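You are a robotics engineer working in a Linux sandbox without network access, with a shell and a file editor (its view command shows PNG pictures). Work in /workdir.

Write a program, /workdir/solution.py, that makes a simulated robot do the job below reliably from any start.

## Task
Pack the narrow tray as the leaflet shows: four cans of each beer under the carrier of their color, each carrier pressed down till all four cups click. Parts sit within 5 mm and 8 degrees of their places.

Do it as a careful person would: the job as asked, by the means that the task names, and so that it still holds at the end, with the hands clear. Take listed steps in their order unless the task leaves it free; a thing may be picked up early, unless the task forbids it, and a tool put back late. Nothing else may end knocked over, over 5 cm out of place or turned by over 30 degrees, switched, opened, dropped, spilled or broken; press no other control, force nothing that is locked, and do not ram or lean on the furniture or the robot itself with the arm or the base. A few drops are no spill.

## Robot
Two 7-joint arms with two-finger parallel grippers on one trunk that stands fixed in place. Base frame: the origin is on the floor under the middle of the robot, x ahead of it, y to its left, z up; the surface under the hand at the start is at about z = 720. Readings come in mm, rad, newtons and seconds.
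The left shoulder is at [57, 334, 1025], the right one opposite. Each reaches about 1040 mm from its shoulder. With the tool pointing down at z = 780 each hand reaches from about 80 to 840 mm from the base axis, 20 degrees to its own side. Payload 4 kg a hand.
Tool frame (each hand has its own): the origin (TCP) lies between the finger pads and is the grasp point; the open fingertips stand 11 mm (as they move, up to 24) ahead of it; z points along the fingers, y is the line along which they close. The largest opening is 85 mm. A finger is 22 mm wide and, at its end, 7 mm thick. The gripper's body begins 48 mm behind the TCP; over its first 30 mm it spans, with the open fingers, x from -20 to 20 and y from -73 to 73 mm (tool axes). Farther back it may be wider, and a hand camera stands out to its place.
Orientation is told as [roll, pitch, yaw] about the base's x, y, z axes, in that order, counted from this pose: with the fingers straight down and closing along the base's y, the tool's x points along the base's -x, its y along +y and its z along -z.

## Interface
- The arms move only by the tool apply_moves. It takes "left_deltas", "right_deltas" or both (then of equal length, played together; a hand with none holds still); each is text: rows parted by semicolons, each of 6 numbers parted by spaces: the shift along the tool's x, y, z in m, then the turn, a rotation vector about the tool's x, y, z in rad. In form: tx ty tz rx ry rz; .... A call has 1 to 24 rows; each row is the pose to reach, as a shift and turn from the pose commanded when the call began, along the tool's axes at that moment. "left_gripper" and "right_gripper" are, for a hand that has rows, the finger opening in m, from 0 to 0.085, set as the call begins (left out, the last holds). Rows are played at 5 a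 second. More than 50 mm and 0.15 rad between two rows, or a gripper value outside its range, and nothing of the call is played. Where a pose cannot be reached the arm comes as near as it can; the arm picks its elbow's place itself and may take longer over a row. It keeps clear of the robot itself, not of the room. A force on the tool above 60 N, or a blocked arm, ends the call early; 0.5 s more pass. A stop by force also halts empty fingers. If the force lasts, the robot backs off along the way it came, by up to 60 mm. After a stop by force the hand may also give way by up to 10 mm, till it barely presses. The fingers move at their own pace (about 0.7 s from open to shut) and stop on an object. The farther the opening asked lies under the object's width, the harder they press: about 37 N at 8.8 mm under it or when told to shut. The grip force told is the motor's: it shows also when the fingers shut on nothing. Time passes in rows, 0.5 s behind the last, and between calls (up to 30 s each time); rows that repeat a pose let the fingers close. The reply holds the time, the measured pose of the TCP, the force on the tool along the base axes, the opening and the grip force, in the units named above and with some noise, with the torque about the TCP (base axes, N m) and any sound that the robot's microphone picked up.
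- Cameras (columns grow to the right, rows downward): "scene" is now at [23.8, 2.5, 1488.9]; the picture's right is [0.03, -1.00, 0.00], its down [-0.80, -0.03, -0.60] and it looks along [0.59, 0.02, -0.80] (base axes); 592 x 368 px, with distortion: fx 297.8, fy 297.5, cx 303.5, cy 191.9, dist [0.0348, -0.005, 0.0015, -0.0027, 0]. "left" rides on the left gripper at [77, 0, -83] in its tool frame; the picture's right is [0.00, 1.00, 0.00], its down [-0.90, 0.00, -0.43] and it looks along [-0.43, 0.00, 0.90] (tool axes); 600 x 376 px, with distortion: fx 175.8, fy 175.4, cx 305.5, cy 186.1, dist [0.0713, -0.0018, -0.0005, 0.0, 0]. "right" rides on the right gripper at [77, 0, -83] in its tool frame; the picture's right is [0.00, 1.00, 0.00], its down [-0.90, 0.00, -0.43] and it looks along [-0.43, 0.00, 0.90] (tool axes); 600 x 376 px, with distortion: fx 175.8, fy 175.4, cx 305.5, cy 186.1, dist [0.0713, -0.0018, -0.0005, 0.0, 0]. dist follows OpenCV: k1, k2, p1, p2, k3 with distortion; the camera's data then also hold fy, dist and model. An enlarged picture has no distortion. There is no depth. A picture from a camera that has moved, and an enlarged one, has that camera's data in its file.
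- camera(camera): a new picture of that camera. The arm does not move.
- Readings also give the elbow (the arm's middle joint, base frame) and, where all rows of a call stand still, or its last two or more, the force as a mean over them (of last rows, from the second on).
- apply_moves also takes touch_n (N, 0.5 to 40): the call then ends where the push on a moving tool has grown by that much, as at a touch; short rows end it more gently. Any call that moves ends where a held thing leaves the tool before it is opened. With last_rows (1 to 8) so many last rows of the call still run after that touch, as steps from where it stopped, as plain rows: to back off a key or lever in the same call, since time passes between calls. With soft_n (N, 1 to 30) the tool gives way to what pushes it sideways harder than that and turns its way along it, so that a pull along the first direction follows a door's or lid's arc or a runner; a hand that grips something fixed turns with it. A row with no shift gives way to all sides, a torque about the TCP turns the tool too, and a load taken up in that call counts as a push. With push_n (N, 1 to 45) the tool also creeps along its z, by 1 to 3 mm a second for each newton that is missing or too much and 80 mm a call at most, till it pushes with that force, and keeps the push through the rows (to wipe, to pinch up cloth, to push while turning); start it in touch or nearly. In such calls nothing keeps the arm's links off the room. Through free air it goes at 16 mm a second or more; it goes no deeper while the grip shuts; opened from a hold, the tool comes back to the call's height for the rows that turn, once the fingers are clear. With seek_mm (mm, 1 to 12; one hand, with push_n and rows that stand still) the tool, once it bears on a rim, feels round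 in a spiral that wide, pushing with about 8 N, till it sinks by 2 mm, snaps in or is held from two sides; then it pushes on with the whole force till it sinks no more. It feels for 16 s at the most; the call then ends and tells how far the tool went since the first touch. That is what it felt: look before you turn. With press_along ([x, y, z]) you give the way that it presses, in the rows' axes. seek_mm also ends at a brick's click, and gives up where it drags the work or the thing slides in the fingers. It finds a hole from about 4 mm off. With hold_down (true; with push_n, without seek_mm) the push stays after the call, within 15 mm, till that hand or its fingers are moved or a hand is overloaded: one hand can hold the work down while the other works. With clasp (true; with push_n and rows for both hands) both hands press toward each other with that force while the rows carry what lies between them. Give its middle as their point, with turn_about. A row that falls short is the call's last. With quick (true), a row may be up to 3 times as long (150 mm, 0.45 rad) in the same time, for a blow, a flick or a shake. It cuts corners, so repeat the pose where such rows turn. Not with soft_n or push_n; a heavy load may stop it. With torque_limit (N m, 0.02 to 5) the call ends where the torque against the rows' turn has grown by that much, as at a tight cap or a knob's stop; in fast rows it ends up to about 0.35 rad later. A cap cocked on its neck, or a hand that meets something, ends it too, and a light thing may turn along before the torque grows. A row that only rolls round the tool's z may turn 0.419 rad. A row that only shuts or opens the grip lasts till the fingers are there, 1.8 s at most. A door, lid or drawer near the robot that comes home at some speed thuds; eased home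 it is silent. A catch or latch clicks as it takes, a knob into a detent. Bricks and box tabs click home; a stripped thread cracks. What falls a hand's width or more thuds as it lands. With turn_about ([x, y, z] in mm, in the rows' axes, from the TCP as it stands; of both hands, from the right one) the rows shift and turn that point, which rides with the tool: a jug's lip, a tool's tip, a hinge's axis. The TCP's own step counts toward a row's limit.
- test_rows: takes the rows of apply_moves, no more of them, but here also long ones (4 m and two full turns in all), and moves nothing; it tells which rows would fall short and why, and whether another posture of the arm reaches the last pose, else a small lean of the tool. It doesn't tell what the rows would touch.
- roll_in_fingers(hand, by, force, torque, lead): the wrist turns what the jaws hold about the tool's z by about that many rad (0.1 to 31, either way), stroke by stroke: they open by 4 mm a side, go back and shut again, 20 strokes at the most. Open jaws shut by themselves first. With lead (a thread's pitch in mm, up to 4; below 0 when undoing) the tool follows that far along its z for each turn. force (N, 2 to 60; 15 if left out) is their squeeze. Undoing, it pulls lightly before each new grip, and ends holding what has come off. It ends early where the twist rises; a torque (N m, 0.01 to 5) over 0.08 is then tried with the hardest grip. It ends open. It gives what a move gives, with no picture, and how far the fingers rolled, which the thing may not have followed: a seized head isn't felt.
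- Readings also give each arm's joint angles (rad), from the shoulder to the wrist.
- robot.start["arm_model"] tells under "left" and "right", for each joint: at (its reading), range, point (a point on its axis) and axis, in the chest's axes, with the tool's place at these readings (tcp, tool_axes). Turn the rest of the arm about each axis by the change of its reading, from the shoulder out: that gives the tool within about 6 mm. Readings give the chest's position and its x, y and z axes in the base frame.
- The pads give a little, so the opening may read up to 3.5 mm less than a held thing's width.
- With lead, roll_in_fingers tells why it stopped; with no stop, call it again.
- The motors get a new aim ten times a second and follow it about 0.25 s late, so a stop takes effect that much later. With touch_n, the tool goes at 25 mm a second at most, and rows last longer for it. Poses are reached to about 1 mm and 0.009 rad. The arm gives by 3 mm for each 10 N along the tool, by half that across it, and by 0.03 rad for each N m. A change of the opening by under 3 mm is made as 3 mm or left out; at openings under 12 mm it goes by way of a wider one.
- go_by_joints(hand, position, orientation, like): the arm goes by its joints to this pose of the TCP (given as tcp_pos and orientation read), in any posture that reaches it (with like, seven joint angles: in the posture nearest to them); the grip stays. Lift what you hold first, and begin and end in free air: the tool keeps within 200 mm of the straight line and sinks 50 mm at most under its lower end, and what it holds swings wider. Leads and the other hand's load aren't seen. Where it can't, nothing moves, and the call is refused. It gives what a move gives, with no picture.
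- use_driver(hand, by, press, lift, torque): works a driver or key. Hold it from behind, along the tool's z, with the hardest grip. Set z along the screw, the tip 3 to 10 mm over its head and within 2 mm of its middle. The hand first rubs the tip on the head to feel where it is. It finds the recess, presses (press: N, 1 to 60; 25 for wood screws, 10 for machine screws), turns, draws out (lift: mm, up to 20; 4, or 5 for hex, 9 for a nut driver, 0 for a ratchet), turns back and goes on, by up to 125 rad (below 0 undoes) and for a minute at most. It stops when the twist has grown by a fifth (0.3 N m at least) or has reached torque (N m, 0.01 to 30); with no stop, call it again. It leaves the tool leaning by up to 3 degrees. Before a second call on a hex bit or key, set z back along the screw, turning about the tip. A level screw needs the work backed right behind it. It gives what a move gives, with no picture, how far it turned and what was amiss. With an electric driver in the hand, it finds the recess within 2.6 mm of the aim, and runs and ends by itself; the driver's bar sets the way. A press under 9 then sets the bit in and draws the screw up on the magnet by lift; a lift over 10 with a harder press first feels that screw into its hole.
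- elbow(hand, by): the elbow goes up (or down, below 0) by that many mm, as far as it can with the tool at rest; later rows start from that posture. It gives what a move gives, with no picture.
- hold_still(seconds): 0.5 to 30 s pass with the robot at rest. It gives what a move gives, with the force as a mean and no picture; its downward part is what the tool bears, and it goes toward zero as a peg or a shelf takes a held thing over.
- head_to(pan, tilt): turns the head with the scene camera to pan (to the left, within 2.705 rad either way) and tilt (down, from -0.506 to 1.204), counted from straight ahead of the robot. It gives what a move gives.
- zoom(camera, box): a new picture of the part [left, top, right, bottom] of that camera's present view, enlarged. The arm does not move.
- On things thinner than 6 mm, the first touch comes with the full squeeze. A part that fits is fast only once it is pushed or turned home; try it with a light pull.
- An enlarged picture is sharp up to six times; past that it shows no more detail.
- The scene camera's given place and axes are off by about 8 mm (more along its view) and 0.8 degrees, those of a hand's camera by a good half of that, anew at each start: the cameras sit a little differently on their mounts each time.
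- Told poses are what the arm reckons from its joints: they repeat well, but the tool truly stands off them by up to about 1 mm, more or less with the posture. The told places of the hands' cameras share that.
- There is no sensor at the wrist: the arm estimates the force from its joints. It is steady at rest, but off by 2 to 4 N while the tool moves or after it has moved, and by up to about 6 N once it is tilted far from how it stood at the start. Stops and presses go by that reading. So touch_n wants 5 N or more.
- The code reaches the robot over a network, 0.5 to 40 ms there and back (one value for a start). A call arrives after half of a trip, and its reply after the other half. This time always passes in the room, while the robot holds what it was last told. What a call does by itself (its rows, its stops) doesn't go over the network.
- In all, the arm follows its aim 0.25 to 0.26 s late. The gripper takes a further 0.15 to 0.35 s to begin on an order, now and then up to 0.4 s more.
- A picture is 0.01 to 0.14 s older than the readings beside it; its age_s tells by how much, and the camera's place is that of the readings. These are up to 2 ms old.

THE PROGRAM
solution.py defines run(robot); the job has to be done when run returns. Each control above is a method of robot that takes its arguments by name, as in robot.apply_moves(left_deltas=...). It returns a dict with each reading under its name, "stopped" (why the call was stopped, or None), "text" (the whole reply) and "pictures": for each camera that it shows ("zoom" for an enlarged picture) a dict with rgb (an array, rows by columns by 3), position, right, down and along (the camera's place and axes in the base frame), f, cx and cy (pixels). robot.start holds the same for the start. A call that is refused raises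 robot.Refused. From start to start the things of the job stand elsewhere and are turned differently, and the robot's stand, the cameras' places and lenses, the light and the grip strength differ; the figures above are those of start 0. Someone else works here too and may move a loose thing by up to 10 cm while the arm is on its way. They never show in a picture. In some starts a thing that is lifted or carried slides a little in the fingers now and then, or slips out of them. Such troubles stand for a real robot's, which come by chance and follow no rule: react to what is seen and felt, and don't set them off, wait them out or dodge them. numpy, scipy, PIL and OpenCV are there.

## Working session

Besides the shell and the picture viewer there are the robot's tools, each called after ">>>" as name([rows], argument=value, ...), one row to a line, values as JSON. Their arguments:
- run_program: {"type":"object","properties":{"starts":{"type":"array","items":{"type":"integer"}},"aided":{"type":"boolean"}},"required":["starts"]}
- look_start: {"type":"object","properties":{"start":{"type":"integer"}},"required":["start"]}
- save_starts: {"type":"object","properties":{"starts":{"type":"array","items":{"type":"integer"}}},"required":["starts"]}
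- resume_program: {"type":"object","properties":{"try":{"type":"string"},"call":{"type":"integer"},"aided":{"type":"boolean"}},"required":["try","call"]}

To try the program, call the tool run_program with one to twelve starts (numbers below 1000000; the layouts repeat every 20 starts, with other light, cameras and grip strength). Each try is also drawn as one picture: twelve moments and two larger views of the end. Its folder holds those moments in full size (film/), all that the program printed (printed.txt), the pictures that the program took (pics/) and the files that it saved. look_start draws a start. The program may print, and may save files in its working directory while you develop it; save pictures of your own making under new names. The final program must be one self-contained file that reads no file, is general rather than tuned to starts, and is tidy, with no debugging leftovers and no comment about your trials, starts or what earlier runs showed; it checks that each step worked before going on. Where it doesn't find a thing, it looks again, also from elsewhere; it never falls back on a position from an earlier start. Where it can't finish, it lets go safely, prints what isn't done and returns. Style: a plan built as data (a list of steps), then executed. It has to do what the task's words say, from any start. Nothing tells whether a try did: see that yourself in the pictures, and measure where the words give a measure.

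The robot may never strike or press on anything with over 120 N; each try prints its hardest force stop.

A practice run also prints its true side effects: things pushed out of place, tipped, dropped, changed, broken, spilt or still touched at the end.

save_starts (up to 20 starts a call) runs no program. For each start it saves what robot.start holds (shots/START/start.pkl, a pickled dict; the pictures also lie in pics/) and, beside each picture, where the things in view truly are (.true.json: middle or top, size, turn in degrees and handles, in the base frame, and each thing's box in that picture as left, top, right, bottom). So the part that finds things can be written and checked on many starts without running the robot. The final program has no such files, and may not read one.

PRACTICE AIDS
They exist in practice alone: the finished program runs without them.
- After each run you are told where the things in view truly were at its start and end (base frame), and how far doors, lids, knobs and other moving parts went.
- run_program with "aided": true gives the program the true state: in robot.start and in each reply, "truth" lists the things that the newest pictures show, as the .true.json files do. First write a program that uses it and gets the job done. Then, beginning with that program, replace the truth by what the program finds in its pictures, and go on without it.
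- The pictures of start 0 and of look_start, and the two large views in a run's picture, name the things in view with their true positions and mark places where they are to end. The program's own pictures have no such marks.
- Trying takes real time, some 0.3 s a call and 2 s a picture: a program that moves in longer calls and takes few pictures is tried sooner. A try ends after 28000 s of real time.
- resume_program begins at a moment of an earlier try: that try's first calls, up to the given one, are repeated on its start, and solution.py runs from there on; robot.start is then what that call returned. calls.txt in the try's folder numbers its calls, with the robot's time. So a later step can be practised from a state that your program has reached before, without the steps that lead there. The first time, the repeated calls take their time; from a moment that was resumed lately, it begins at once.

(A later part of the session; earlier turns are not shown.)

```bash
cd /workdir/dev && cat p9_carriers.py p9_plan.py dbg.py
```

```text
# ---------------------------------------------------------------- putting the carriers on

RING_OPEN, RING_GRIP = 54.0, 24.0
CARRIER_CLEARANCE = RING_HEIGHT + SKIRT_DEPTH + 12
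PRESSES = (28.0, 1.6), (40.0, 1.6), (40.0, 3.2)    # force and mm a row; a faster push ends harder


def tip_pose(point, opening, yaw, tilt, ground=UP):
    """The pose with the fingertips' middle over a point and their lowest edge in the plane through it
    that has the normal `ground`."""
    pose = Pose(point, yaw, tilt)
    across = np.abs(ground @ pose.axes[:, :2]) @ [11, opening / 2 + 7]
    return pose.shifted(*ground * across - pose.axes[:, 2] * fingertip(opening))


def ring_pose(carrier, yaw, tilt):
    """The pose in which the fingers hold a carrier's ring, tilted so far from the ring's axis."""
    normal = carrier.axes[:, 2]
    slope = math.atan2(-normal[:2] @ unit(yaw), normal[2])
    return tip_pose(carrier.centre + 1.5 * normal, 2 * RING_RADIUS, yaw, tilt + slope, normal)


def easiest_way(place, poses_for, opening, ground=UP):
    """The hand, and the poses that `poses_for(yaw, tilt)` gives, that lie best in reach and clear of
    the cans, the fingers closing along a plane with the normal `ground`."""
    outline, lids, options = gripper_outline(opening), place.lids(), []
    yaws, tilts = np.radians(np.arange(-150, 151, 7.5)), np.radians([0, 8, 15, 22])
    for hand, yaw, tilt in itertools.product(place.hands, yaws, tilts):
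        poses = poses_for(yaw, tilt)
        slack = min(map(hand.slack, poses))
        gap = min(place.gaps(pose.place + outline @ pose.axes.T, lids).min() for pose in poses[:2]) if slack > 0 else 0
        if gap > 2:
            askew = max(0, abs(ground @ poses[0].axes[:, 1]) - 0.03)
            cost = max(0, 50 - slack) / 10 + 10 * tilt + 0.5 * abs(yaw) + max(0, 20 - gap) / 5 + 60 * askew
            options.append((cost, hand, poses))
    for _, hand, poses in sorted(options, key=lambda option: option[0])[:12]:
        if hand.reaches(*poses):
            return hand, poses
    raise Setback("the carrier is out of reach")


def carrier_seat(place, group):
    """Where a carrier fits best on its four cans."""
    slots = [place.slot(2 * group + column, row) for column, row in ((0, 0), (0, 1), (1, 1), (1, 0))]
    lids = [min(place.lids(), key=lambda lid: norm(lid - slot)) for slot in slots]
    frame = fitted_frame(CORNERS, lids, lids[0][2] + CUP_OVER_LID)
    return level_solid(frame.centre, frame.yaw)


def turn_onto(seat, carrier):
    return wrapped(seat.yaw - carrier.yaw, math.pi / 2)


def carrier_of(place, group):
    return next((carrier for carrier in place.carriers if carrier.colour == place.beers[group]), None)


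def carrier_is_laid(place, group):
    carrier, seat = carrier_of(place, group), carrier_seat(place, group)
    return place.clicks(group) > 0 or bool(carrier) and carrier.lean < 0.05 and abs(turn_onto(seat, carrier)) < 0.05 \
        and norm(place.head.at_height(carrier.centre, seat.centre[2]) - seat.centre) < 3.8


def sight_carrier(place, hand, known):
    """The carrier as the hand's camera sees it from close by."""
    view = hand.look(around(known.centre, 90))
    guesses = [known.nudged(shift * (view.place - known.centre)) for shift in (0, 0.06, -0.06)]
    carrier = best_fit(fit_carrier(view, guess, place.lids(), 7.0) for guess in guesses)
    if not carrier:
        raise Setback("the carrier isn't where it was")
    debug(" sighted", carrier.centre - known.centre, math.degrees(carrier.yaw - known.yaw), math.degrees(carrier.lean), carrier.share)
    return carrier


def in_tool_axes(hand, carrier):
    return Solid(hand.to_tool(carrier.centre), hand.measured()[1].T @ carrier.axes)


def sight_held_carrier(hand):
    """How the carrier sits in the fingers now; it may have turned or slid there."""
    axes = hand.measured()[1]
    known = Solid(hand.to_base(hand.load.centre), axes @ hand.load.axes)
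    changes = sorted(trial_grid((0.36, 0.18), (0.3, 0.15), (4, 4)), key=lambda change: norm(change * [1, 1, 0.02]))
    guesses = [known.nudged(slide * axes[:, 2], turn * UP + pitch * axes[:, 1]) for turn, pitch, slide in changes]
    view = hand.look(around(known.centre, 90))
    carrier = best_fit(fit_carrier(view, guess, (), 5.0) for guess in guesses)
    if not carrier:
        raise Setback("the carrier isn't seen in the fingers")
    debug(" held", carrier.centre - known.centre, math.degrees(carrier.yaw - known.yaw), np.degrees(carrier.axes[:2, 2]), carrier.share)
    hand.load = in_tool_axes(hand, carrier)
    return carrier


def pick_carrier(place, group):
    """Takes a carrier by its ring; gives the hand and the poses that bring it over its cans. They cross
    the pack's edge by the shortest way, since a carrier that slips there would tumble."""
    known, seat = carrier_of(place, group), carrier_seat(place, group)
    if not known:
        raise Setback(f"the {place.beers[group]} carrier isn't seen")
    crossing = np.clip(place.tray.to_own(known.centre), -2 * PITCH, 2 * PITCH) * (0, 1)

    def poses_for(yaw, tilt):
        pick, drop = ring_pose(known, yaw, tilt), ring_pose(seat, yaw + turn_onto(seat, known), tilt)
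        top = max(drop.place[2] + CARRIER_CLEARANCE, pick.place[2] + 20) + 65 * math.sin(known.lean)
        over = drop.at(top)
        return [pick.shifted(*80 * known.axes[:, 2]), pick, pick.at(top),
                over.shifted(*place.tray.to_base(crossing) - seat.centre[:2]), over, drop]

    hand, (hover, pick, _, *onward, drop) = easiest_way(place, poses_for, RING_OPEN, known.axes[:, 2])
    debug("lay", hand.name, place.beers[group], known.centre, seat.centre, np.degrees([pick.yaw, drop.yaw, pick.tilt]), "t", hand.reply["time_s"])
    hand.move(hover.at(max(hover.place[2], place.lid_level + 90)), hover, opening=RING_OPEN)
    carrier = sight_carrier(place, hand, known)
    pick = ring_pose(carrier, pick.yaw, drop.tilt)
    hand.move(pick.shifted(*22 * carrier.axes[:, 2]))
    if hand.feel(pick, 8.0, 4.0) and hand.aim.place[2] > pick.place[2] + 4:
        raise Setback("the fingers met something on the way down to the ring")
    hand.take(in_tool_axes(hand, carrier), RING_GRIP, 2 * RING_RADIUS)
    return hand, onward


def square_carrier(hand, seat):
    """Holds the carrier level and square, a little above its seat."""
    for _ in range(3):
        carrier = sight_held_carrier(hand)
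        normal, turn = carrier.axes[:, 2], turn_onto(seat, carrier)
        pitch = math.atan2(normal[:2] @ unit(hand.aim.yaw), normal[2])
        pose = Pose(seat.centre + lifted(-hand.bias, 16.0), hand.aim.yaw + turn, hand.aim.tilt + pitch)
        pose = pose.shifted(*-pose.axes @ hand.load.centre)
        hand.move(pose.at(hand.aim.place[2]), pose, step=12.0)
        if math.hypot(turn, pitch) < 0.03:
            break
    hand.centre(hand.load.centre, seat.centre[:2] - hand.bias)


def lay_carrier(place, group):
    """Lays a carrier on its four cans; where it catches on their rims, it is squared anew."""
    (hand, way), seat = pick_carrier(place, group), carrier_seat(place, group)
    hand.carry(way, 48.0)
    for tries_left in (2, 1, 0):
        square_carrier(hand, seat)
        touched = hand.feel(hand.aim.shifted(z=-24), 7.0, 2.0)
        height = hand.to_base(hand.load.centre)[2] - seat.centre[2]
        debug(" laid", touched, hand.to_base(hand.load.centre) - seat.centre, hand.bias)
        if touched and (height < 5 or not tries_left):
            break
        hand.move(hand.aim.shifted(z=22 - height))
    else:
        raise Setback("the carrier didn't meet the cans")
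    hand.load = None
    hand.grip(RING_OPEN)
    hand.move(hand.aim.shifted(z=40), step=15.0)
    place.survey()
    if not carrier_is_laid(place, group):
        raise Setback(f"the {place.beers[group]} carrier doesn't lie square on its cans")


def carrier_is_pressed(place, group):
    return place.clicks(group) >= 4


def press_carrier(place, group):
    """Presses on each cup with the shut fingers, harder if need be, and counts the clicks."""
    seat = carrier_seat(place, group)
    cups = seat.to_base(lifted(CORNERS, 0.0))
    hand, poses = easiest_way(place, lambda yaw, tilt: [tip_pose(cup + 25 * UP, 0, yaw, tilt) for cup in cups], 0.0)
    debug("press", hand.name, place.beers[group], np.degrees([poses[0].yaw, poses[0].tilt]), "t", hand.reply["time_s"])
    hand.move(poses[0].shifted(z=50), opening=0.0)
    for (force, step), above in itertools.product(PRESSES, poses):
        if force > PRESSES[0][0] and carrier_is_pressed(place, group):
            break
        cup = above.shifted(z=-25)
        hand.move(above, cup.shifted(z=14))
        if not hand.feel(cup.shifted(z=-6), 6.0, 2.5) or hand.aim.place[2] > cup.place[2] + 4:
            debug("  cup height", hand.aim.place[2] - cup.place[2])
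            raise Setback("a cup doesn't lie on its can")
        debug("  cup at", hand.reading("tcp_pos") - cup.place)
        hand.feel(hand.aim.shifted(z=-38), force, step)
        debug("  cup", force, hand.reading("tcp_pos") - cup.place, place.clicks(group))
        hand.move(above)
    hand.move(hand.aim.shifted(z=40))
    place.survey()
    if not carrier_is_pressed(place, group):
        raise Setback(f"only {place.clicks(group)} cups of the {place.beers[group]} carrier have clicked")

# ---------------------------------------------------------------- the plan

MOST_TRIES, MOST_MOVES = 6, 90


@dataclass
class Step:
    what: str
    act: Callable
    done: Callable
    details: tuple = ()


def hands_are_free(place):
    return not any(hand.load for hand in place.hands)


def free_hands(place):
    """Puts back what a hand still holds after a setback, and opens the fingers."""
    for hand in place.hands:
        if hand.load:
            radius, opening = (CAN_RADIUS, JUST_OPEN) if isinstance(hand.load, HeldCan) else (RING_RADIUS, RING_OPEN)
            if hand.holds(2 * radius):
                hand.put_back()
            hand.load = None
            hand.grip(opening)


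def hand_is_clear(place, hand):
    return not hand.load and place.is_parked(hand)


def clear_hand(place, hand):
    """Parks a hand; what it still holds is first let down where it is."""
    if hand.load:
        hand.load = None
        hand.feel(hand.aim.at(place.table + RACK_CUP_HEIGHT), 6.0)
        hand.grip(JUST_OPEN)
    place.park(hand)


def build_plan():
    plan = [Step("put down what the hands hold", free_hands, hands_are_free),
            Step("learn how the cameras sit", Workplace.calibrate, lambda place: place.calibrated),
            Step("look the table over", Workplace.survey, lambda place: place.surveyed),
            Step("read the leaflet", Workplace.read_leaflet, lambda place: place.beers),
            Step("have all twelve cans standing", stand_can_up, lambda place: len(place.cans) >= 12)]
    plan += [Step(f"stand two cans of their beer in column {column + 1} of the tray",
                  pack_column, column_is_packed, (column,)) for column in range(6)]
    for group, name in enumerate(("left", "middle", "right")):
        plan += [Step(f"lay its carrier on the {name} four cans", lay_carrier, carrier_is_laid, (group,)),
                 Step(f"press the {name} carrier till four cups click", press_carrier, carrier_is_pressed, (group,))]
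    return plan


def attempt(place, step):
    """Acts on a step once; tells whether that went without a setback."""
    try:
        step.act(place, *step.details)
    except (Setback, place.robot.Refused, ValueError, LookupError) as trouble:
        print(f"Setback while trying to {step.what}: {trouble}")
        debug_trace()
        place.surveyed = False
        return False
    return True


def execute(place, plan):
    """Keeps doing the first step that isn't done; gives the steps that are left if it has to give up."""
    setbacks = [0] * len(plan)
    for move in itertools.count():
        index = next((i for i, step in enumerate(plan) if not step.done(place, *step.details)), len(plan))
        if index == len(plan) or setbacks[index] == MOST_TRIES or move == MOST_MOVES:
            return plan[index:]
        setbacks[index] += not attempt(place, plan[index])


def run(robot):
    place = Workplace(robot)
    left_over = execute(place, build_plan())
    for hand in place.hands:
        left_over += execute(place, [Step(f"get the {hand.name} hand clear", clear_hand, hand_is_clear, (hand,))])
    for step in left_over:
        print(f"Not done: {step.what}")
    if not left_over:
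        print("The tray is packed and all twelve cups have clicked.")
    debug_end(place)


def debug(*a):
    np.set_printoptions(precision=2, suppress=True, linewidth=200)
    print(*[round(float(x), 3) if isinstance(x, (float, np.floating)) else x for x in a])

KNOWN = ("time_s", "left", "right", "chest", "head pan")
def debug_reply(reply):
    extra = [l for l in reply["text"].split("\n") if not l.startswith(KNOWN) and "as much as was asked" not in l]
    if extra:
        print("  REPLY t=%.1f" % reply["time_s"], " | ".join(extra))

def debug_end(place):
    if place.tray:
        place.overlook(place.tray_outline())
    place.robot.camera(camera="scene")

def debug_trace():
    import sys, traceback
    if not isinstance(sys.exc_info()[1], Setback):
        print("TRACE", traceback.format_exc())
```

>>> run_program(starts=[39,30,37,59], aided=false)

```text
start 39: the program ran to its end; ended at 2181 s after 1740 calls; force stops 0; side effects: none; picture: runs/056_start39/film.png
truly, at the start (base frame, mm): 
truly, at the end (base frame, mm): narrow can tray middle [695.0, 2.0, 750.0], turned -91.0 degrees; orange can carrier middle [700.0, 135.0, 883.0], turned -91.0 degrees; blue can carrier middle [696.0, 1.0, 883.0], turned -91.0 degrees; white can carrier middle [694.0, -132.0, 883.0], turned -91.0 degrees; amber ale can middle [734.0, 167.0, 802.0], turned -7.0 degrees; amber ale can middle [667.0, 169.0, 802.0], turned -106.0 degrees; amber ale can middle [733.0, 101.0, 802.0], turned 82.0 degrees; amber ale can middle [666.0, 102.0, 802.0], turned 27.0 degrees; pale ale can middle [730.0, 34.0, 802.0], turned 139.0 degrees; pale ale can middle [663.0, 35.0, 802.0], turned 18.0 degrees; pale ale can middle [663.0, -32.0, 802.0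], turned 114.0 degrees; pale ale can middle [729.0, -33.0, 802.0], turned -165.0 degrees; wheat beer can middle [660.0, -165.0, 802.0], turned 2.0 degrees; wheat beer can middle [662.0, -98.0, 802.0], turned -57.0 degrees; wheat beer can middle [728.0, -100.0, 802.0], turned 140.0 degrees; wheat beer can middle [727.0, -166.0, 802.0], turned 123.0 degrees
rvey carriers b -0.66 [692.6   1.6 884.9] yaw -1.2 lean 0.1 0.89 w 0.06 [506.  175.6 749.8] yaw -0.2 lean 0.4 0.88 o 0.84 [699.5 134.8 882.3] yaw -1.0 lean 0.1 0.83
survey full [694.6    1.36 779.3 ] -1.451 8 o[ 0.7 -0.9] o[ 0.7 -0.4] o[ 1.1 -0.9] o[ 1.2 -0.3] b[-1.   0.4] b[0.6 0.1] b[ 0.2 -0.7] b[0.2 0.1] w[0.2 1.2] w[ 1.3 -0.5] w[-0.7  0.7] w[ 1.4 -0.8]
press left blue [-15.  22.] t 2014.9
  cup at [-0.42 -0.25  0.77]
  REPLY t=2073.7 heard: snap
  cup 28.0 [ 0.88 -0.15  0.27] 1
  cup at [-0.13 -0.3   0.97]
  REPLY t=2082.9 heard: snap
  cup 28.0 [ 0.37  0.2  -0.03] 2
  cup at [ 0.41 -0.01  0.97]
  REPLY t=2091.4 heard: snap, snap
  cup 28.0 [ 0.81 -1.21 -0.33] 4
  cup at [ 0.03  0.64 -0.33]
  cup 28.0 [ 0.43  0.14 -0.43] 4
survey carriers w 0.06 [505.9 175.4 749.9] yaw -0.1 lean 0.3 0.89 b -0.66 [696.1  -0.1 882.6] yaw -0.6 lean 0.2 0.89 o 0.83 [699.6 134.  882.8] yaw -1.0 lean 0.1 0.86
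survey full [695.54   0.48 779.3 ] -1.417 12 o[ 0.5 -0.6] o[ 0.6 -0.1] o[ 1.  -0.7] o[ 1.1 -0.1] b[-0.3 -1.1] b[-0.1 -0.1] b[ 0.8 -1. ] b[ 1.  -0.1] w[ 1.  -0.1] w[0.1 1.1] w[-1.1  1.1] w[ 1.1 -0.4]
lay left white [505.88 175.4  749.91] [ 692.52 -133.07  884.2 ] [-30.   -31.67  22.31] t 2105.6
 sighted [-0.41 -0.23  0.36] 0.019 0.168 0.831
 held [-0.21  0.   -0.24] -0.232 [-0.13  0.03] 0.702
 laid True [-1.27  0.52  0.32] [ 1.77 -0.94]
survey carriers w 0.08 [ 692.2 -132.7  883.4] yaw -1.7 lean 0.3 0.91 b -0.65 [695.7  -0.  882.9] yaw -0.7 lean 0.2 0.88 o 0.83 [699.7 134.1 882.7] yaw -1.0 lean 0.1 0.84
survey full [695.5    0.52 779.3 ] -1.422 8 o[ 0.5 -0.7] o[ 0.6 -0.2] o[ 1.  -0.6] o[ 1.2 -0.1] b[-0.3 -1. ] b[-0.2 -0.1] b[ 0.9 -1. ] b[ 1.  -0.1] w[ 1.  -0.1] w[0.1 1.1] w[-1.1  1.1] w[ 1.1 -0.4]
press right white [ 0. 15.] t 2060.2
  cup at [ 0.6  -0.04  1.22]
  REPLY t=2150.3 heard: snap
  cup 28.0 [ 0.7  -0.14  0.92] 1
  cup at [1.07 0.33 1.32]
  REPLY t=2158.3 heard: snap
  cup 28.0 [1.27 0.53 0.22] 2
  cup at [ 0.41 -0.81  1.22]
  REPLY t=2166.5 heard: snap, snap
  cup 28.0 [ 1.81 -0.91 -0.18] 4
  cup at [ 0.24 -0.37  0.02]
  cup 28.0 [ 0.74 -0.17 -0.08] 4
survey carriers w 0.08 [ 695.3 -132.1  881.9] yaw -1.3 lean 0.2 0.90 b -0.64 [696.7   0.9 882.5] yaw -0.8 lean 0.3 0.88 o 0.84 [699.7 134.5 883.1] yaw -0.9 lean 0.1 0.83
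survey full [696.4    1.38 779.3 ] -1.153 12 o[ 0.8 -0.8] o[ 0.8 -0.6] o[ 1.1 -0.9] o[ 1.1 -0.6] b[-0.5 -0.7] b[-0.3 -0.3] b[ 0.1 -0.6] b[ 0.4 -0.2] w[0.5 0.7] w[0.6 0.5] w[0.5 0.8] w[0.6 0.6]
The tray is packed and all twelve cups have clicked.

start 30: the program ran to its end; ended at 800 s after 616 calls; force stops 0; side effects: none; picture: runs/056_start30/film.png
truly, at the start (base frame, mm): 
truly, at the end (base frame, mm): narrow can tray middle [552.0, -34.0, 750.0], turned -100.0 degrees; orange can carrier middle [576.0, 97.0, 883.0], turned -100.0 degrees; blue can carrier middle [554.0, -34.0, 883.0], turned -100.0 degrees; white can carrier middle [530.0, -166.0, 883.0], turned -100.0 degrees; amber ale can middle [549.0, 135.0, 802.0], turned -3.0 degrees; amber ale can middle [614.0, 124.0, 802.0], turned -125.0 degrees; amber ale can middle [537.0, 70.0, 802.0], turned 31.0 degrees; amber ale can middle [603.0, 58.0, 802.0], turned -46.0 degrees; pale ale can middle [526.0, 4.0, 802.0], turned 163.0 degrees; pale ale can middle [592.0, -7.0, 802.0], turned 23.0 degrees; pale ale can middle [581.0, -73.0, 802.0], turned 88.0 degrees; pale ale can middle [515.0, -61.0, 802.0], turned 38.0 degrees; wheat beer can middle [569.0, -139.0, 802.0], turned -37.0 degrees; wheat beer can middle [504.0, -127.0, 802.0], turned -139.0 degrees; wheat beer can middle [492.0, -193.0, 802.0], turned -144.0 degrees; wheat beer can middle [557.0, -205.0, 802.0], turned 86.0 degrees
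22] 0.673
 laid True [-0.77 -0.21  0.52] [1.21 0.01]
survey carriers w 0.12 [355.1 125.6 750.8] yaw -0.1 lean 0.5 0.96 b -0.59 [549.3 -34.7 887.1] yaw -9.8 lean 0.3 0.82 o 0.89 [574.7  95.9 883.5] yaw -10.1 lean 0.6 0.76
survey full [552.39 -35.36 778.51] -9.836 8 o[ 0.6 -0.3] o[ 0.8 -0.6] o[ 0.9 -0.2] o[ 1.1 -0.5] b[-0.5  1.2] b[-0.6  0.2] b[-0.7  0.1] b[1.5 0.2] w[0.9 0.9] w[-0.1  0.7] w[0.5 0. ] w[-0.1  0.2]
press right blue [0. 0.] t 690.6
  cup at [ 0.27 -0.06  1.94]
  REPLY t=703.1 heard: snap
  cup 28.0 [1.37 0.74 1.34] 1
  cup at [0.82 0.38 2.04]
  REPLY t=711.0 heard: snap
  cup 28.0 [0.42 1.48 0.94] 2
  cup at [-0.02 -0.47  2.04]
  REPLY t=718.4 heard: snap, snap
  cup 28.0 [0.78 0.33 0.74] 4
  cup at [0.03 0.19 0.64]
  cup 28.0 [0.33 0.19 0.54] 4
survey carriers w 0.13 [354.8 125.5 751.3] yaw -0.0 lean 0.4 0.94 b -0.58 [551.2 -33.9 885.1] yaw -9.6 lean 0.0 0.86 o 0.90 [574.9  96.5 883.7] yaw -9.9 lean 0.3 0.75
survey full [553.13 -34.71 778.51] -9.832 12 o[ 0.2 -0.4] o[ 0.5 -0.4] o[ 0.4 -0.5] o[ 0.8 -0.5] b[0.4 0.9] b[0.8 1.1] b[0.7 0.5] b[1.  0.7] w[0.5 0.6] w[-0.5  0.4] w[ 0.1 -0.3] w[-0.5 -0.1]
lay right white [354.8  125.47 751.29] [ 530.2  -166.57  883.41] [ 7.5  -2.4   8.42] t 730.9
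 sighted [-0.03 -0.36 -1.33] 0.129 0.412 0.895
 held [-1.35  0.49 -0.37] -0.033 [-0.19 -0.29] 0.692
 laid True [-1.45  0.05  0.16] [1.21 0.01]
survey carriers w 0.12 [ 528.7 -165.9  884.4] yaw -10.2 lean 0.2 0.91 b -0.58 [550.8 -33.7 885.7] yaw -9.6 lean 0.1 0.85 o 0.92 [575.1  96.6 883.5] yaw -9.9 lean 0.4 0.74
survey full [553.2  -34.62 778.51] -9.831 8 o[ 0.2 -0.5] o[ 0.5 -0.5] o[ 0.4 -0.5] o[ 0.7 -0.6] b[0.4 0.9] b[0.8 1.2] b[0.6 0.5] b[1.  0.8] w[0.5 0.6] w[-0.5  0.4] w[ 0.1 -0.3] w[-0.5 -0.1]
press right white [0. 0.] t 760.8
  cup at [-0.44  0.05  1.94]
  REPLY t=772.3 heard: snap
  cup 28.0 [0.56 1.55 1.34] 1
  cup at [-0.05  0.2   1.94]
  REPLY t=779.5 heard: snap
  cup 28.0 [0.55 0.9  1.04] 2
  cup at [0.21 0.2  1.84]
  REPLY t=786.6 heard: snap, snap
  cup 28.0 [ 0.51 -0.1   0.64] 4
  cup at [ 0.01 -0.45  0.74]
  cup 28.0 [ 0.51 -0.25  0.64] 4
survey carriers w 0.12 [ 529.8 -165.1  883.7] yaw -10.3 lean 0.2 0.89 b -0.59 [551.1 -33.4 885.8] yaw -9.7 lean 0.1 0.84 o 0.91 [574.8  96.9 884.1] yaw -10.0 lean 0.5 0.79
survey full [553.73 -34.05 778.51] -9.765 12 o[ 0.1 -0.6] o[ 0.4 -0.8] o[ 0.4 -0.7] o[ 0.7 -0.9] b[0.3 0.8] b[0.7 0.9] b[0.5 0.4] b[0.9 0.5] w[0.2 1. ] w[0.6 0.4] w[-0.4  0.9] w[-0.1  0.2]
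The tray is packed and all twelve cups have clicked.

start 37: the program ran to its end; ended at 763 s after 586 calls; force stops 0; side effects: none; picture: runs/056_start37/film.png
truly, at the start (base frame, mm): 
truly, at the end (base frame, mm): narrow can tray middle [642.0, -47.0, 750.0], turned -89.0 degrees; orange can carrier middle [640.0, 87.0, 883.0], turned -88.0 degrees; blue can carrier middle [643.0, -45.0, 883.0], turned -88.0 degrees; white can carrier middle [647.0, -180.0, 883.0], turned -88.0 degrees; amber ale can middle [672.0, 122.0, 802.0], turned -7.0 degrees; amber ale can middle [605.0, 119.0, 802.0], turned -134.0 degrees; amber ale can middle [608.0, 53.0, 802.0], turned 37.0 degrees; amber ale can middle [675.0, 55.0, 802.0], turned -122.0 degrees; pale ale can middle [675.0, -11.0, 802.0], turned 157.0 degrees; pale ale can middle [608.0, -13.0, 802.0], turned 27.0 degrees; pale ale can middle [677.0, -78.0, 802.0], turned 109.0 degrees; pale ale can middle [611.0, -80.0, 802.0], turned -78.0 degrees; wheat beer can middle [679.0, -146.0, 802.0], turned -90.0 degrees; wheat beer can middle [612.0, -148.0, 802.0], turned 157.0 degrees; wheat beer can middle [614.0, -214.0, 802.0], turned -122.0 degrees; wheat beer can middle [681.0, -213.0, 802.0], turned 48.0 degrees
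 -0.0 lean 0.2 0.91 o 0.81 [640.6  86.6 880.8] yaw 2.4 lean 0.1 0.87 b -0.59 [641.2 -46.3 882.7] yaw 1.7 lean 0.2 0.85
survey full [641.72 -46.95 778.79] 1.332 8 o[-0.2 -0.1] o[-0.1 -1.4] o[1.1 0. ] o[ 1.2 -1.2] b[0.5 0.8] b[-0.9  0.2] b[0.8 0.1] b[-1.4  0.5] w[-1.7  1.9] w[-0.1 -0.1] w[ 2.1 -1.2] w[-0.1 -0.1]
press right blue [ 0. 15.] t 649.3
  cup at [0.5  0.49 0.93]
  REPLY t=662.3 heard: snap
  cup 28.0 [0.9  1.49 0.33] 1
  cup at [0.18 0.16 1.13]
  REPLY t=670.4 heard: snap
  cup 28.0 [0.18 0.46 0.03] 2
  cup at [ 0.41 -0.16  0.93]
  REPLY t=678.4 heard: snap, snap
  cup 28.0 [ 0.91 -0.66 -0.27] 4
  cup at [ 0.43 -0.52 -0.07]
  cup 28.0 [ 0.43 -0.42 -0.17] 4
survey carriers w 0.11 [456.9 125.6 748.3] yaw -0.0 lean 0.2 0.91 b -0.60 [643.  -45.3 881.6] yaw 1.9 lean 0.1 0.85 o 0.82 [641.   87.1 881. ] yaw 2.3 lean 0.1 0.84
survey full [642.37 -46.17 778.79] 1.357 12 o[-0.2 -0.4] o[-0.1 -1.5] o[ 1.  -0.3] o[ 1.1 -1.3] b[-0.2  1.1] b[-0.2  0.5] b[0.3 1.2] b[0.3 0.6] w[-1.9  1.6] w[-0.3 -0.4] w[ 2.  -1.5] w[-0.3 -0.4]
lay right white [456.94 125.64 748.32] [ 645.41 -180.32  883.69] [22.5  24.05 15.18] t 691.6
 sighted [-2.16  0.09  0.43] -0.077 0.128 0.88
 held [-0.22  1.79 -0.88] 0.058 [-0.41 -0.05] 0.754
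 laid True [-0.87  0.9  -0.9 ] [ 1.58 -0.47]
survey carriers w 0.09 [ 647.4 -180.5  881.4] yaw 1.5 lean 0.5 0.91 b -0.59 [642.9 -45.3 881.8] yaw 1.9 lean 0.1 0.86 o 0.81 [640.5  87.1 881.5] yaw 2.2 lean 0.1 0.83
survey full [642.44 -46.13 778.79] 1.365 8 o[-0.2 -0.4] o[-0.1 -1.4] o[ 1.  -0.3] o[ 1.  -1.3] b[-0.2  1.2] b[-0.3  0.5] b[0.3 1.2] b[0.3 0.6] w[-1.9  1.6] w[-0.3 -0.4] w[ 2.  -1.5] w[-0.3 -0.4]
press right white [0. 0.] t 719.6
  cup at [0.5  0.01 1.37]
  REPLY t=731.8 heard: snap
  cup 28.0 [0.9  0.61 0.37] 1
  cup at [0.47 0.68 1.47]
  REPLY t=739.7 heard: snap
  cup 28.0 [0.67 0.58 0.27] 2
  cup at [-0.2   0.56  1.37]
  REPLY t=747.2 heard: snap, snap
  cup 28.0 [0.5  0.06 0.07] 4
  cup at [ 0.13 -0.82 -0.13]
  cup 28.0 [ 0.53 -0.62 -0.13] 4
short [-2.3   1.9  -2.09] 3.641 [-0.   -0.    0.01] [-1.39  0.5  -1.48  1.49  0.49  1.59  2.88]
survey carriers w 0.09 [ 650.3 -180.2  878.7] yaw 1.6 lean 0.3 0.99 b -0.59 [643.6 -45.  881.4] yaw 1.9 lean 0.1 0.88 o 0.81 [641.5  87.4 880.7] yaw 2.3 lean 0.1 0.85
survey full [642.96 -45.57 778.79] 1.536 12 o[-0.  -0.8] o[ 0.  -1.7] o[ 1.  -0.6] o[ 1.  -1.5] b[-0.4  0.8] b[-0.5  0.4] b[0.  0.9] b[-0.   0.5] w[-0.   0.2] w[-0.   0.2] w[0.1 0.5] w[0.1 0.6]
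The tray is packed and all twelve cups have clicked.

start 59: the program ran to its end; ended at 2312 s after 1829 calls; force stops 0; side effects: none; picture: runs/056_start59/film.png
truly, at the start (base frame, mm): 
truly, at the end (base frame, mm): narrow can tray middle [695.0, 1.0, 750.0], turned -91.0 degrees; orange can carrier middle [699.0, 135.0, 883.0], turned -90.0 degrees; blue can carrier middle [698.0, 0.0, 883.0], turned -92.0 degrees; white can carrier middle [694.0, -132.0, 883.0], turned -91.0 degrees; amber ale can middle [733.0, 168.0, 802.0], turned -7.0 degrees; amber ale can middle [666.0, 169.0, 802.0], turned -107.0 degrees; amber ale can middle [733.0, 102.0, 802.0], turned 82.0 degrees; amber ale can middle [666.0, 102.0, 802.0], turned 27.0 degrees; pale ale can middle [665.0, 34.0, 802.0], turned 75.0 degrees; pale ale can middle [732.0, 32.0, 802.0], turned 60.0 degrees; pale ale can middle [730.0, -34.0, 802.0], turned 114.0 degrees; pale ale can middle [663.0, -32.0, 802.0], turned -82.0 degrees; wheat beer can middle [728.0, -100.0, 802.0], turned -7.0 degrees; wheat beer can middle [661.0, -99.0, 802.0], turned -58.0 degrees; wheat beer can middle [660.0, -165.0, 802.0], turned 141.0 degrees; wheat beer can middle [727.0, -166.0, 802.0], turned 122.0 degrees
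-0.55] [1.15 0.12]
survey carriers w 0.11 [504.7 175.5 750.9] yaw -0.0 lean 0.3 0.96 b -0.59 [693.5   1.7 884.4] yaw -2.1 lean 0.1 0.91 o 0.88 [697.6 136.  883. ] yaw -0.4 lean 0.3 0.84
survey full [694.16   2.03 778.83] -1.343 8 o[ 0.2 -0.4] o[0.3 0.7] o[ 1.8 -0.4] o[1.9 0.8] b[-0.8  0.1] b[ 1.2 -1.3] b[1.1 0.4] b[ 0.3 -0.4] w[ 1.2 -1.2] w[ 0.3 -0.2] w[-0.7 -0.1] w[ 1.  -0.2]
press left blue [-15.  22.] t 2169.4
  cup at [0.52 0.11 0.84]
  REPLY t=2207.4 heard: snap
  cup 28.0 [ 1.72  0.21 -0.06] 1
  cup at [-0.21 -0.36  0.94]
  REPLY t=2215.7 heard: snap
  cup 28.0 [ 0.89 -0.46 -0.16] 2
  cup at [-0.24 -0.09  0.64]
  REPLY t=2224.4 heard: snap, snap
  cup 28.0 [ 0.06 -1.59 -0.46] 4
  cup at [ 0.08  0.38 -0.46]
  cup 28.0 [ 0.58  0.08 -0.56] 4
survey carriers w 0.10 [504.4 175.4 751.3] yaw 0.0 lean 0.2 0.95 b -0.60 [696.9  -0.1 882.5] yaw -1.7 lean 0.2 0.85 o 0.88 [698.1 135.4 883.2] yaw -0.3 lean 0.2 0.85
survey full [695.53   1.   778.83] -1.319 12 o[-0.3 -0. ] o[-0.3  1.2] o[ 1.1 -0. ] o[1.3 1.2] b[ 1.6 -0.9] b[ 1.8 -1.3] b[ 1.4 -0.9] b[ 1.6 -1.4] w[ 0.6 -0.7] w[-0.3  0.1] w[-1.3  0.4] w[0.4 0.3]
lay left white [504.44 175.37 751.27] [ 692.31 -132.95  883.73] [-30.   -31.46  22.1 ] t 2239.4
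 sighted [ 0.5   0.59 -0.94] 0.012 0.145 0.867
 held [ 1.16  0.66 -0.42] -0.249 [-0.13  0.33] 0.771
 laid True [-0.67  0.87 -0.46] [ 2.   -1.42]
survey carriers w 0.09 [ 691.3 -132.4  883.4] yaw -1.6 lean 0.0 0.90 b -0.60 [697.   -0.1 882.3] yaw -1.8 lean 0.4 0.83 o 0.89 [698.  135.3 883.2] yaw -0.4 lean 0.3 0.83
survey full [695.35   0.98 778.83] -1.369 8 o[-0.3  0. ] o[-0.2  1.1] o[ 1.1 -0. ] o[1.3 1.1] b[ 1.5 -0.8] b[ 1.8 -1.4] b[ 1.4 -0.8] b[ 1.8 -1.3] w[ 0.6 -0.7] w[-0.3  0.1] w[-1.3  0.4] w[0.4 0.3]
press right white [ 0. 15.] t 2193.5
  cup at [0.3  0.04 1.49]
  REPLY t=2280.8 heard: snap
  cup 28.0 [1.   0.44 0.69] 1
  cup at [-0.22  0.21  1.59]
  REPLY t=2288.9 heard: snap
  cup 28.0 [0.78 0.71 0.59] 2
  cup at [-0.19  0.19  1.59]
  REPLY t=2296.8 heard: snap, snap
  cup 28.0 [ 1.11 -0.81  0.39] 4
  cup at [0.43 0.22 0.19]
  cup 28.0 [0.83 0.42 0.09] 4
survey carriers w 0.09 [ 693.7 -131.7  882.9] yaw -1.0 lean 0.0 0.90 o 0.87 [699.  135.8 882.8] yaw -0.3 lean 0.2 0.83 b -0.59 [698.6   0.6 881.6] yaw -1.6 lean 0.3 0.83
survey full [696.56   1.75 778.83] -1.019 12 o[-0.  -0.2] o[0.  0.6] o[ 1.1 -0.2] o[1.2 0.7] b[ 1.4 -0.9] b[ 1.7 -1.5] b[ 0.7 -0.8] b[ 1.  -1.4] w[0.1 0.4] w[0.2 0.5] w[0.1 0.4] w[0.1 0.4]
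The tray is packed and all twelve cups have clicked.
```

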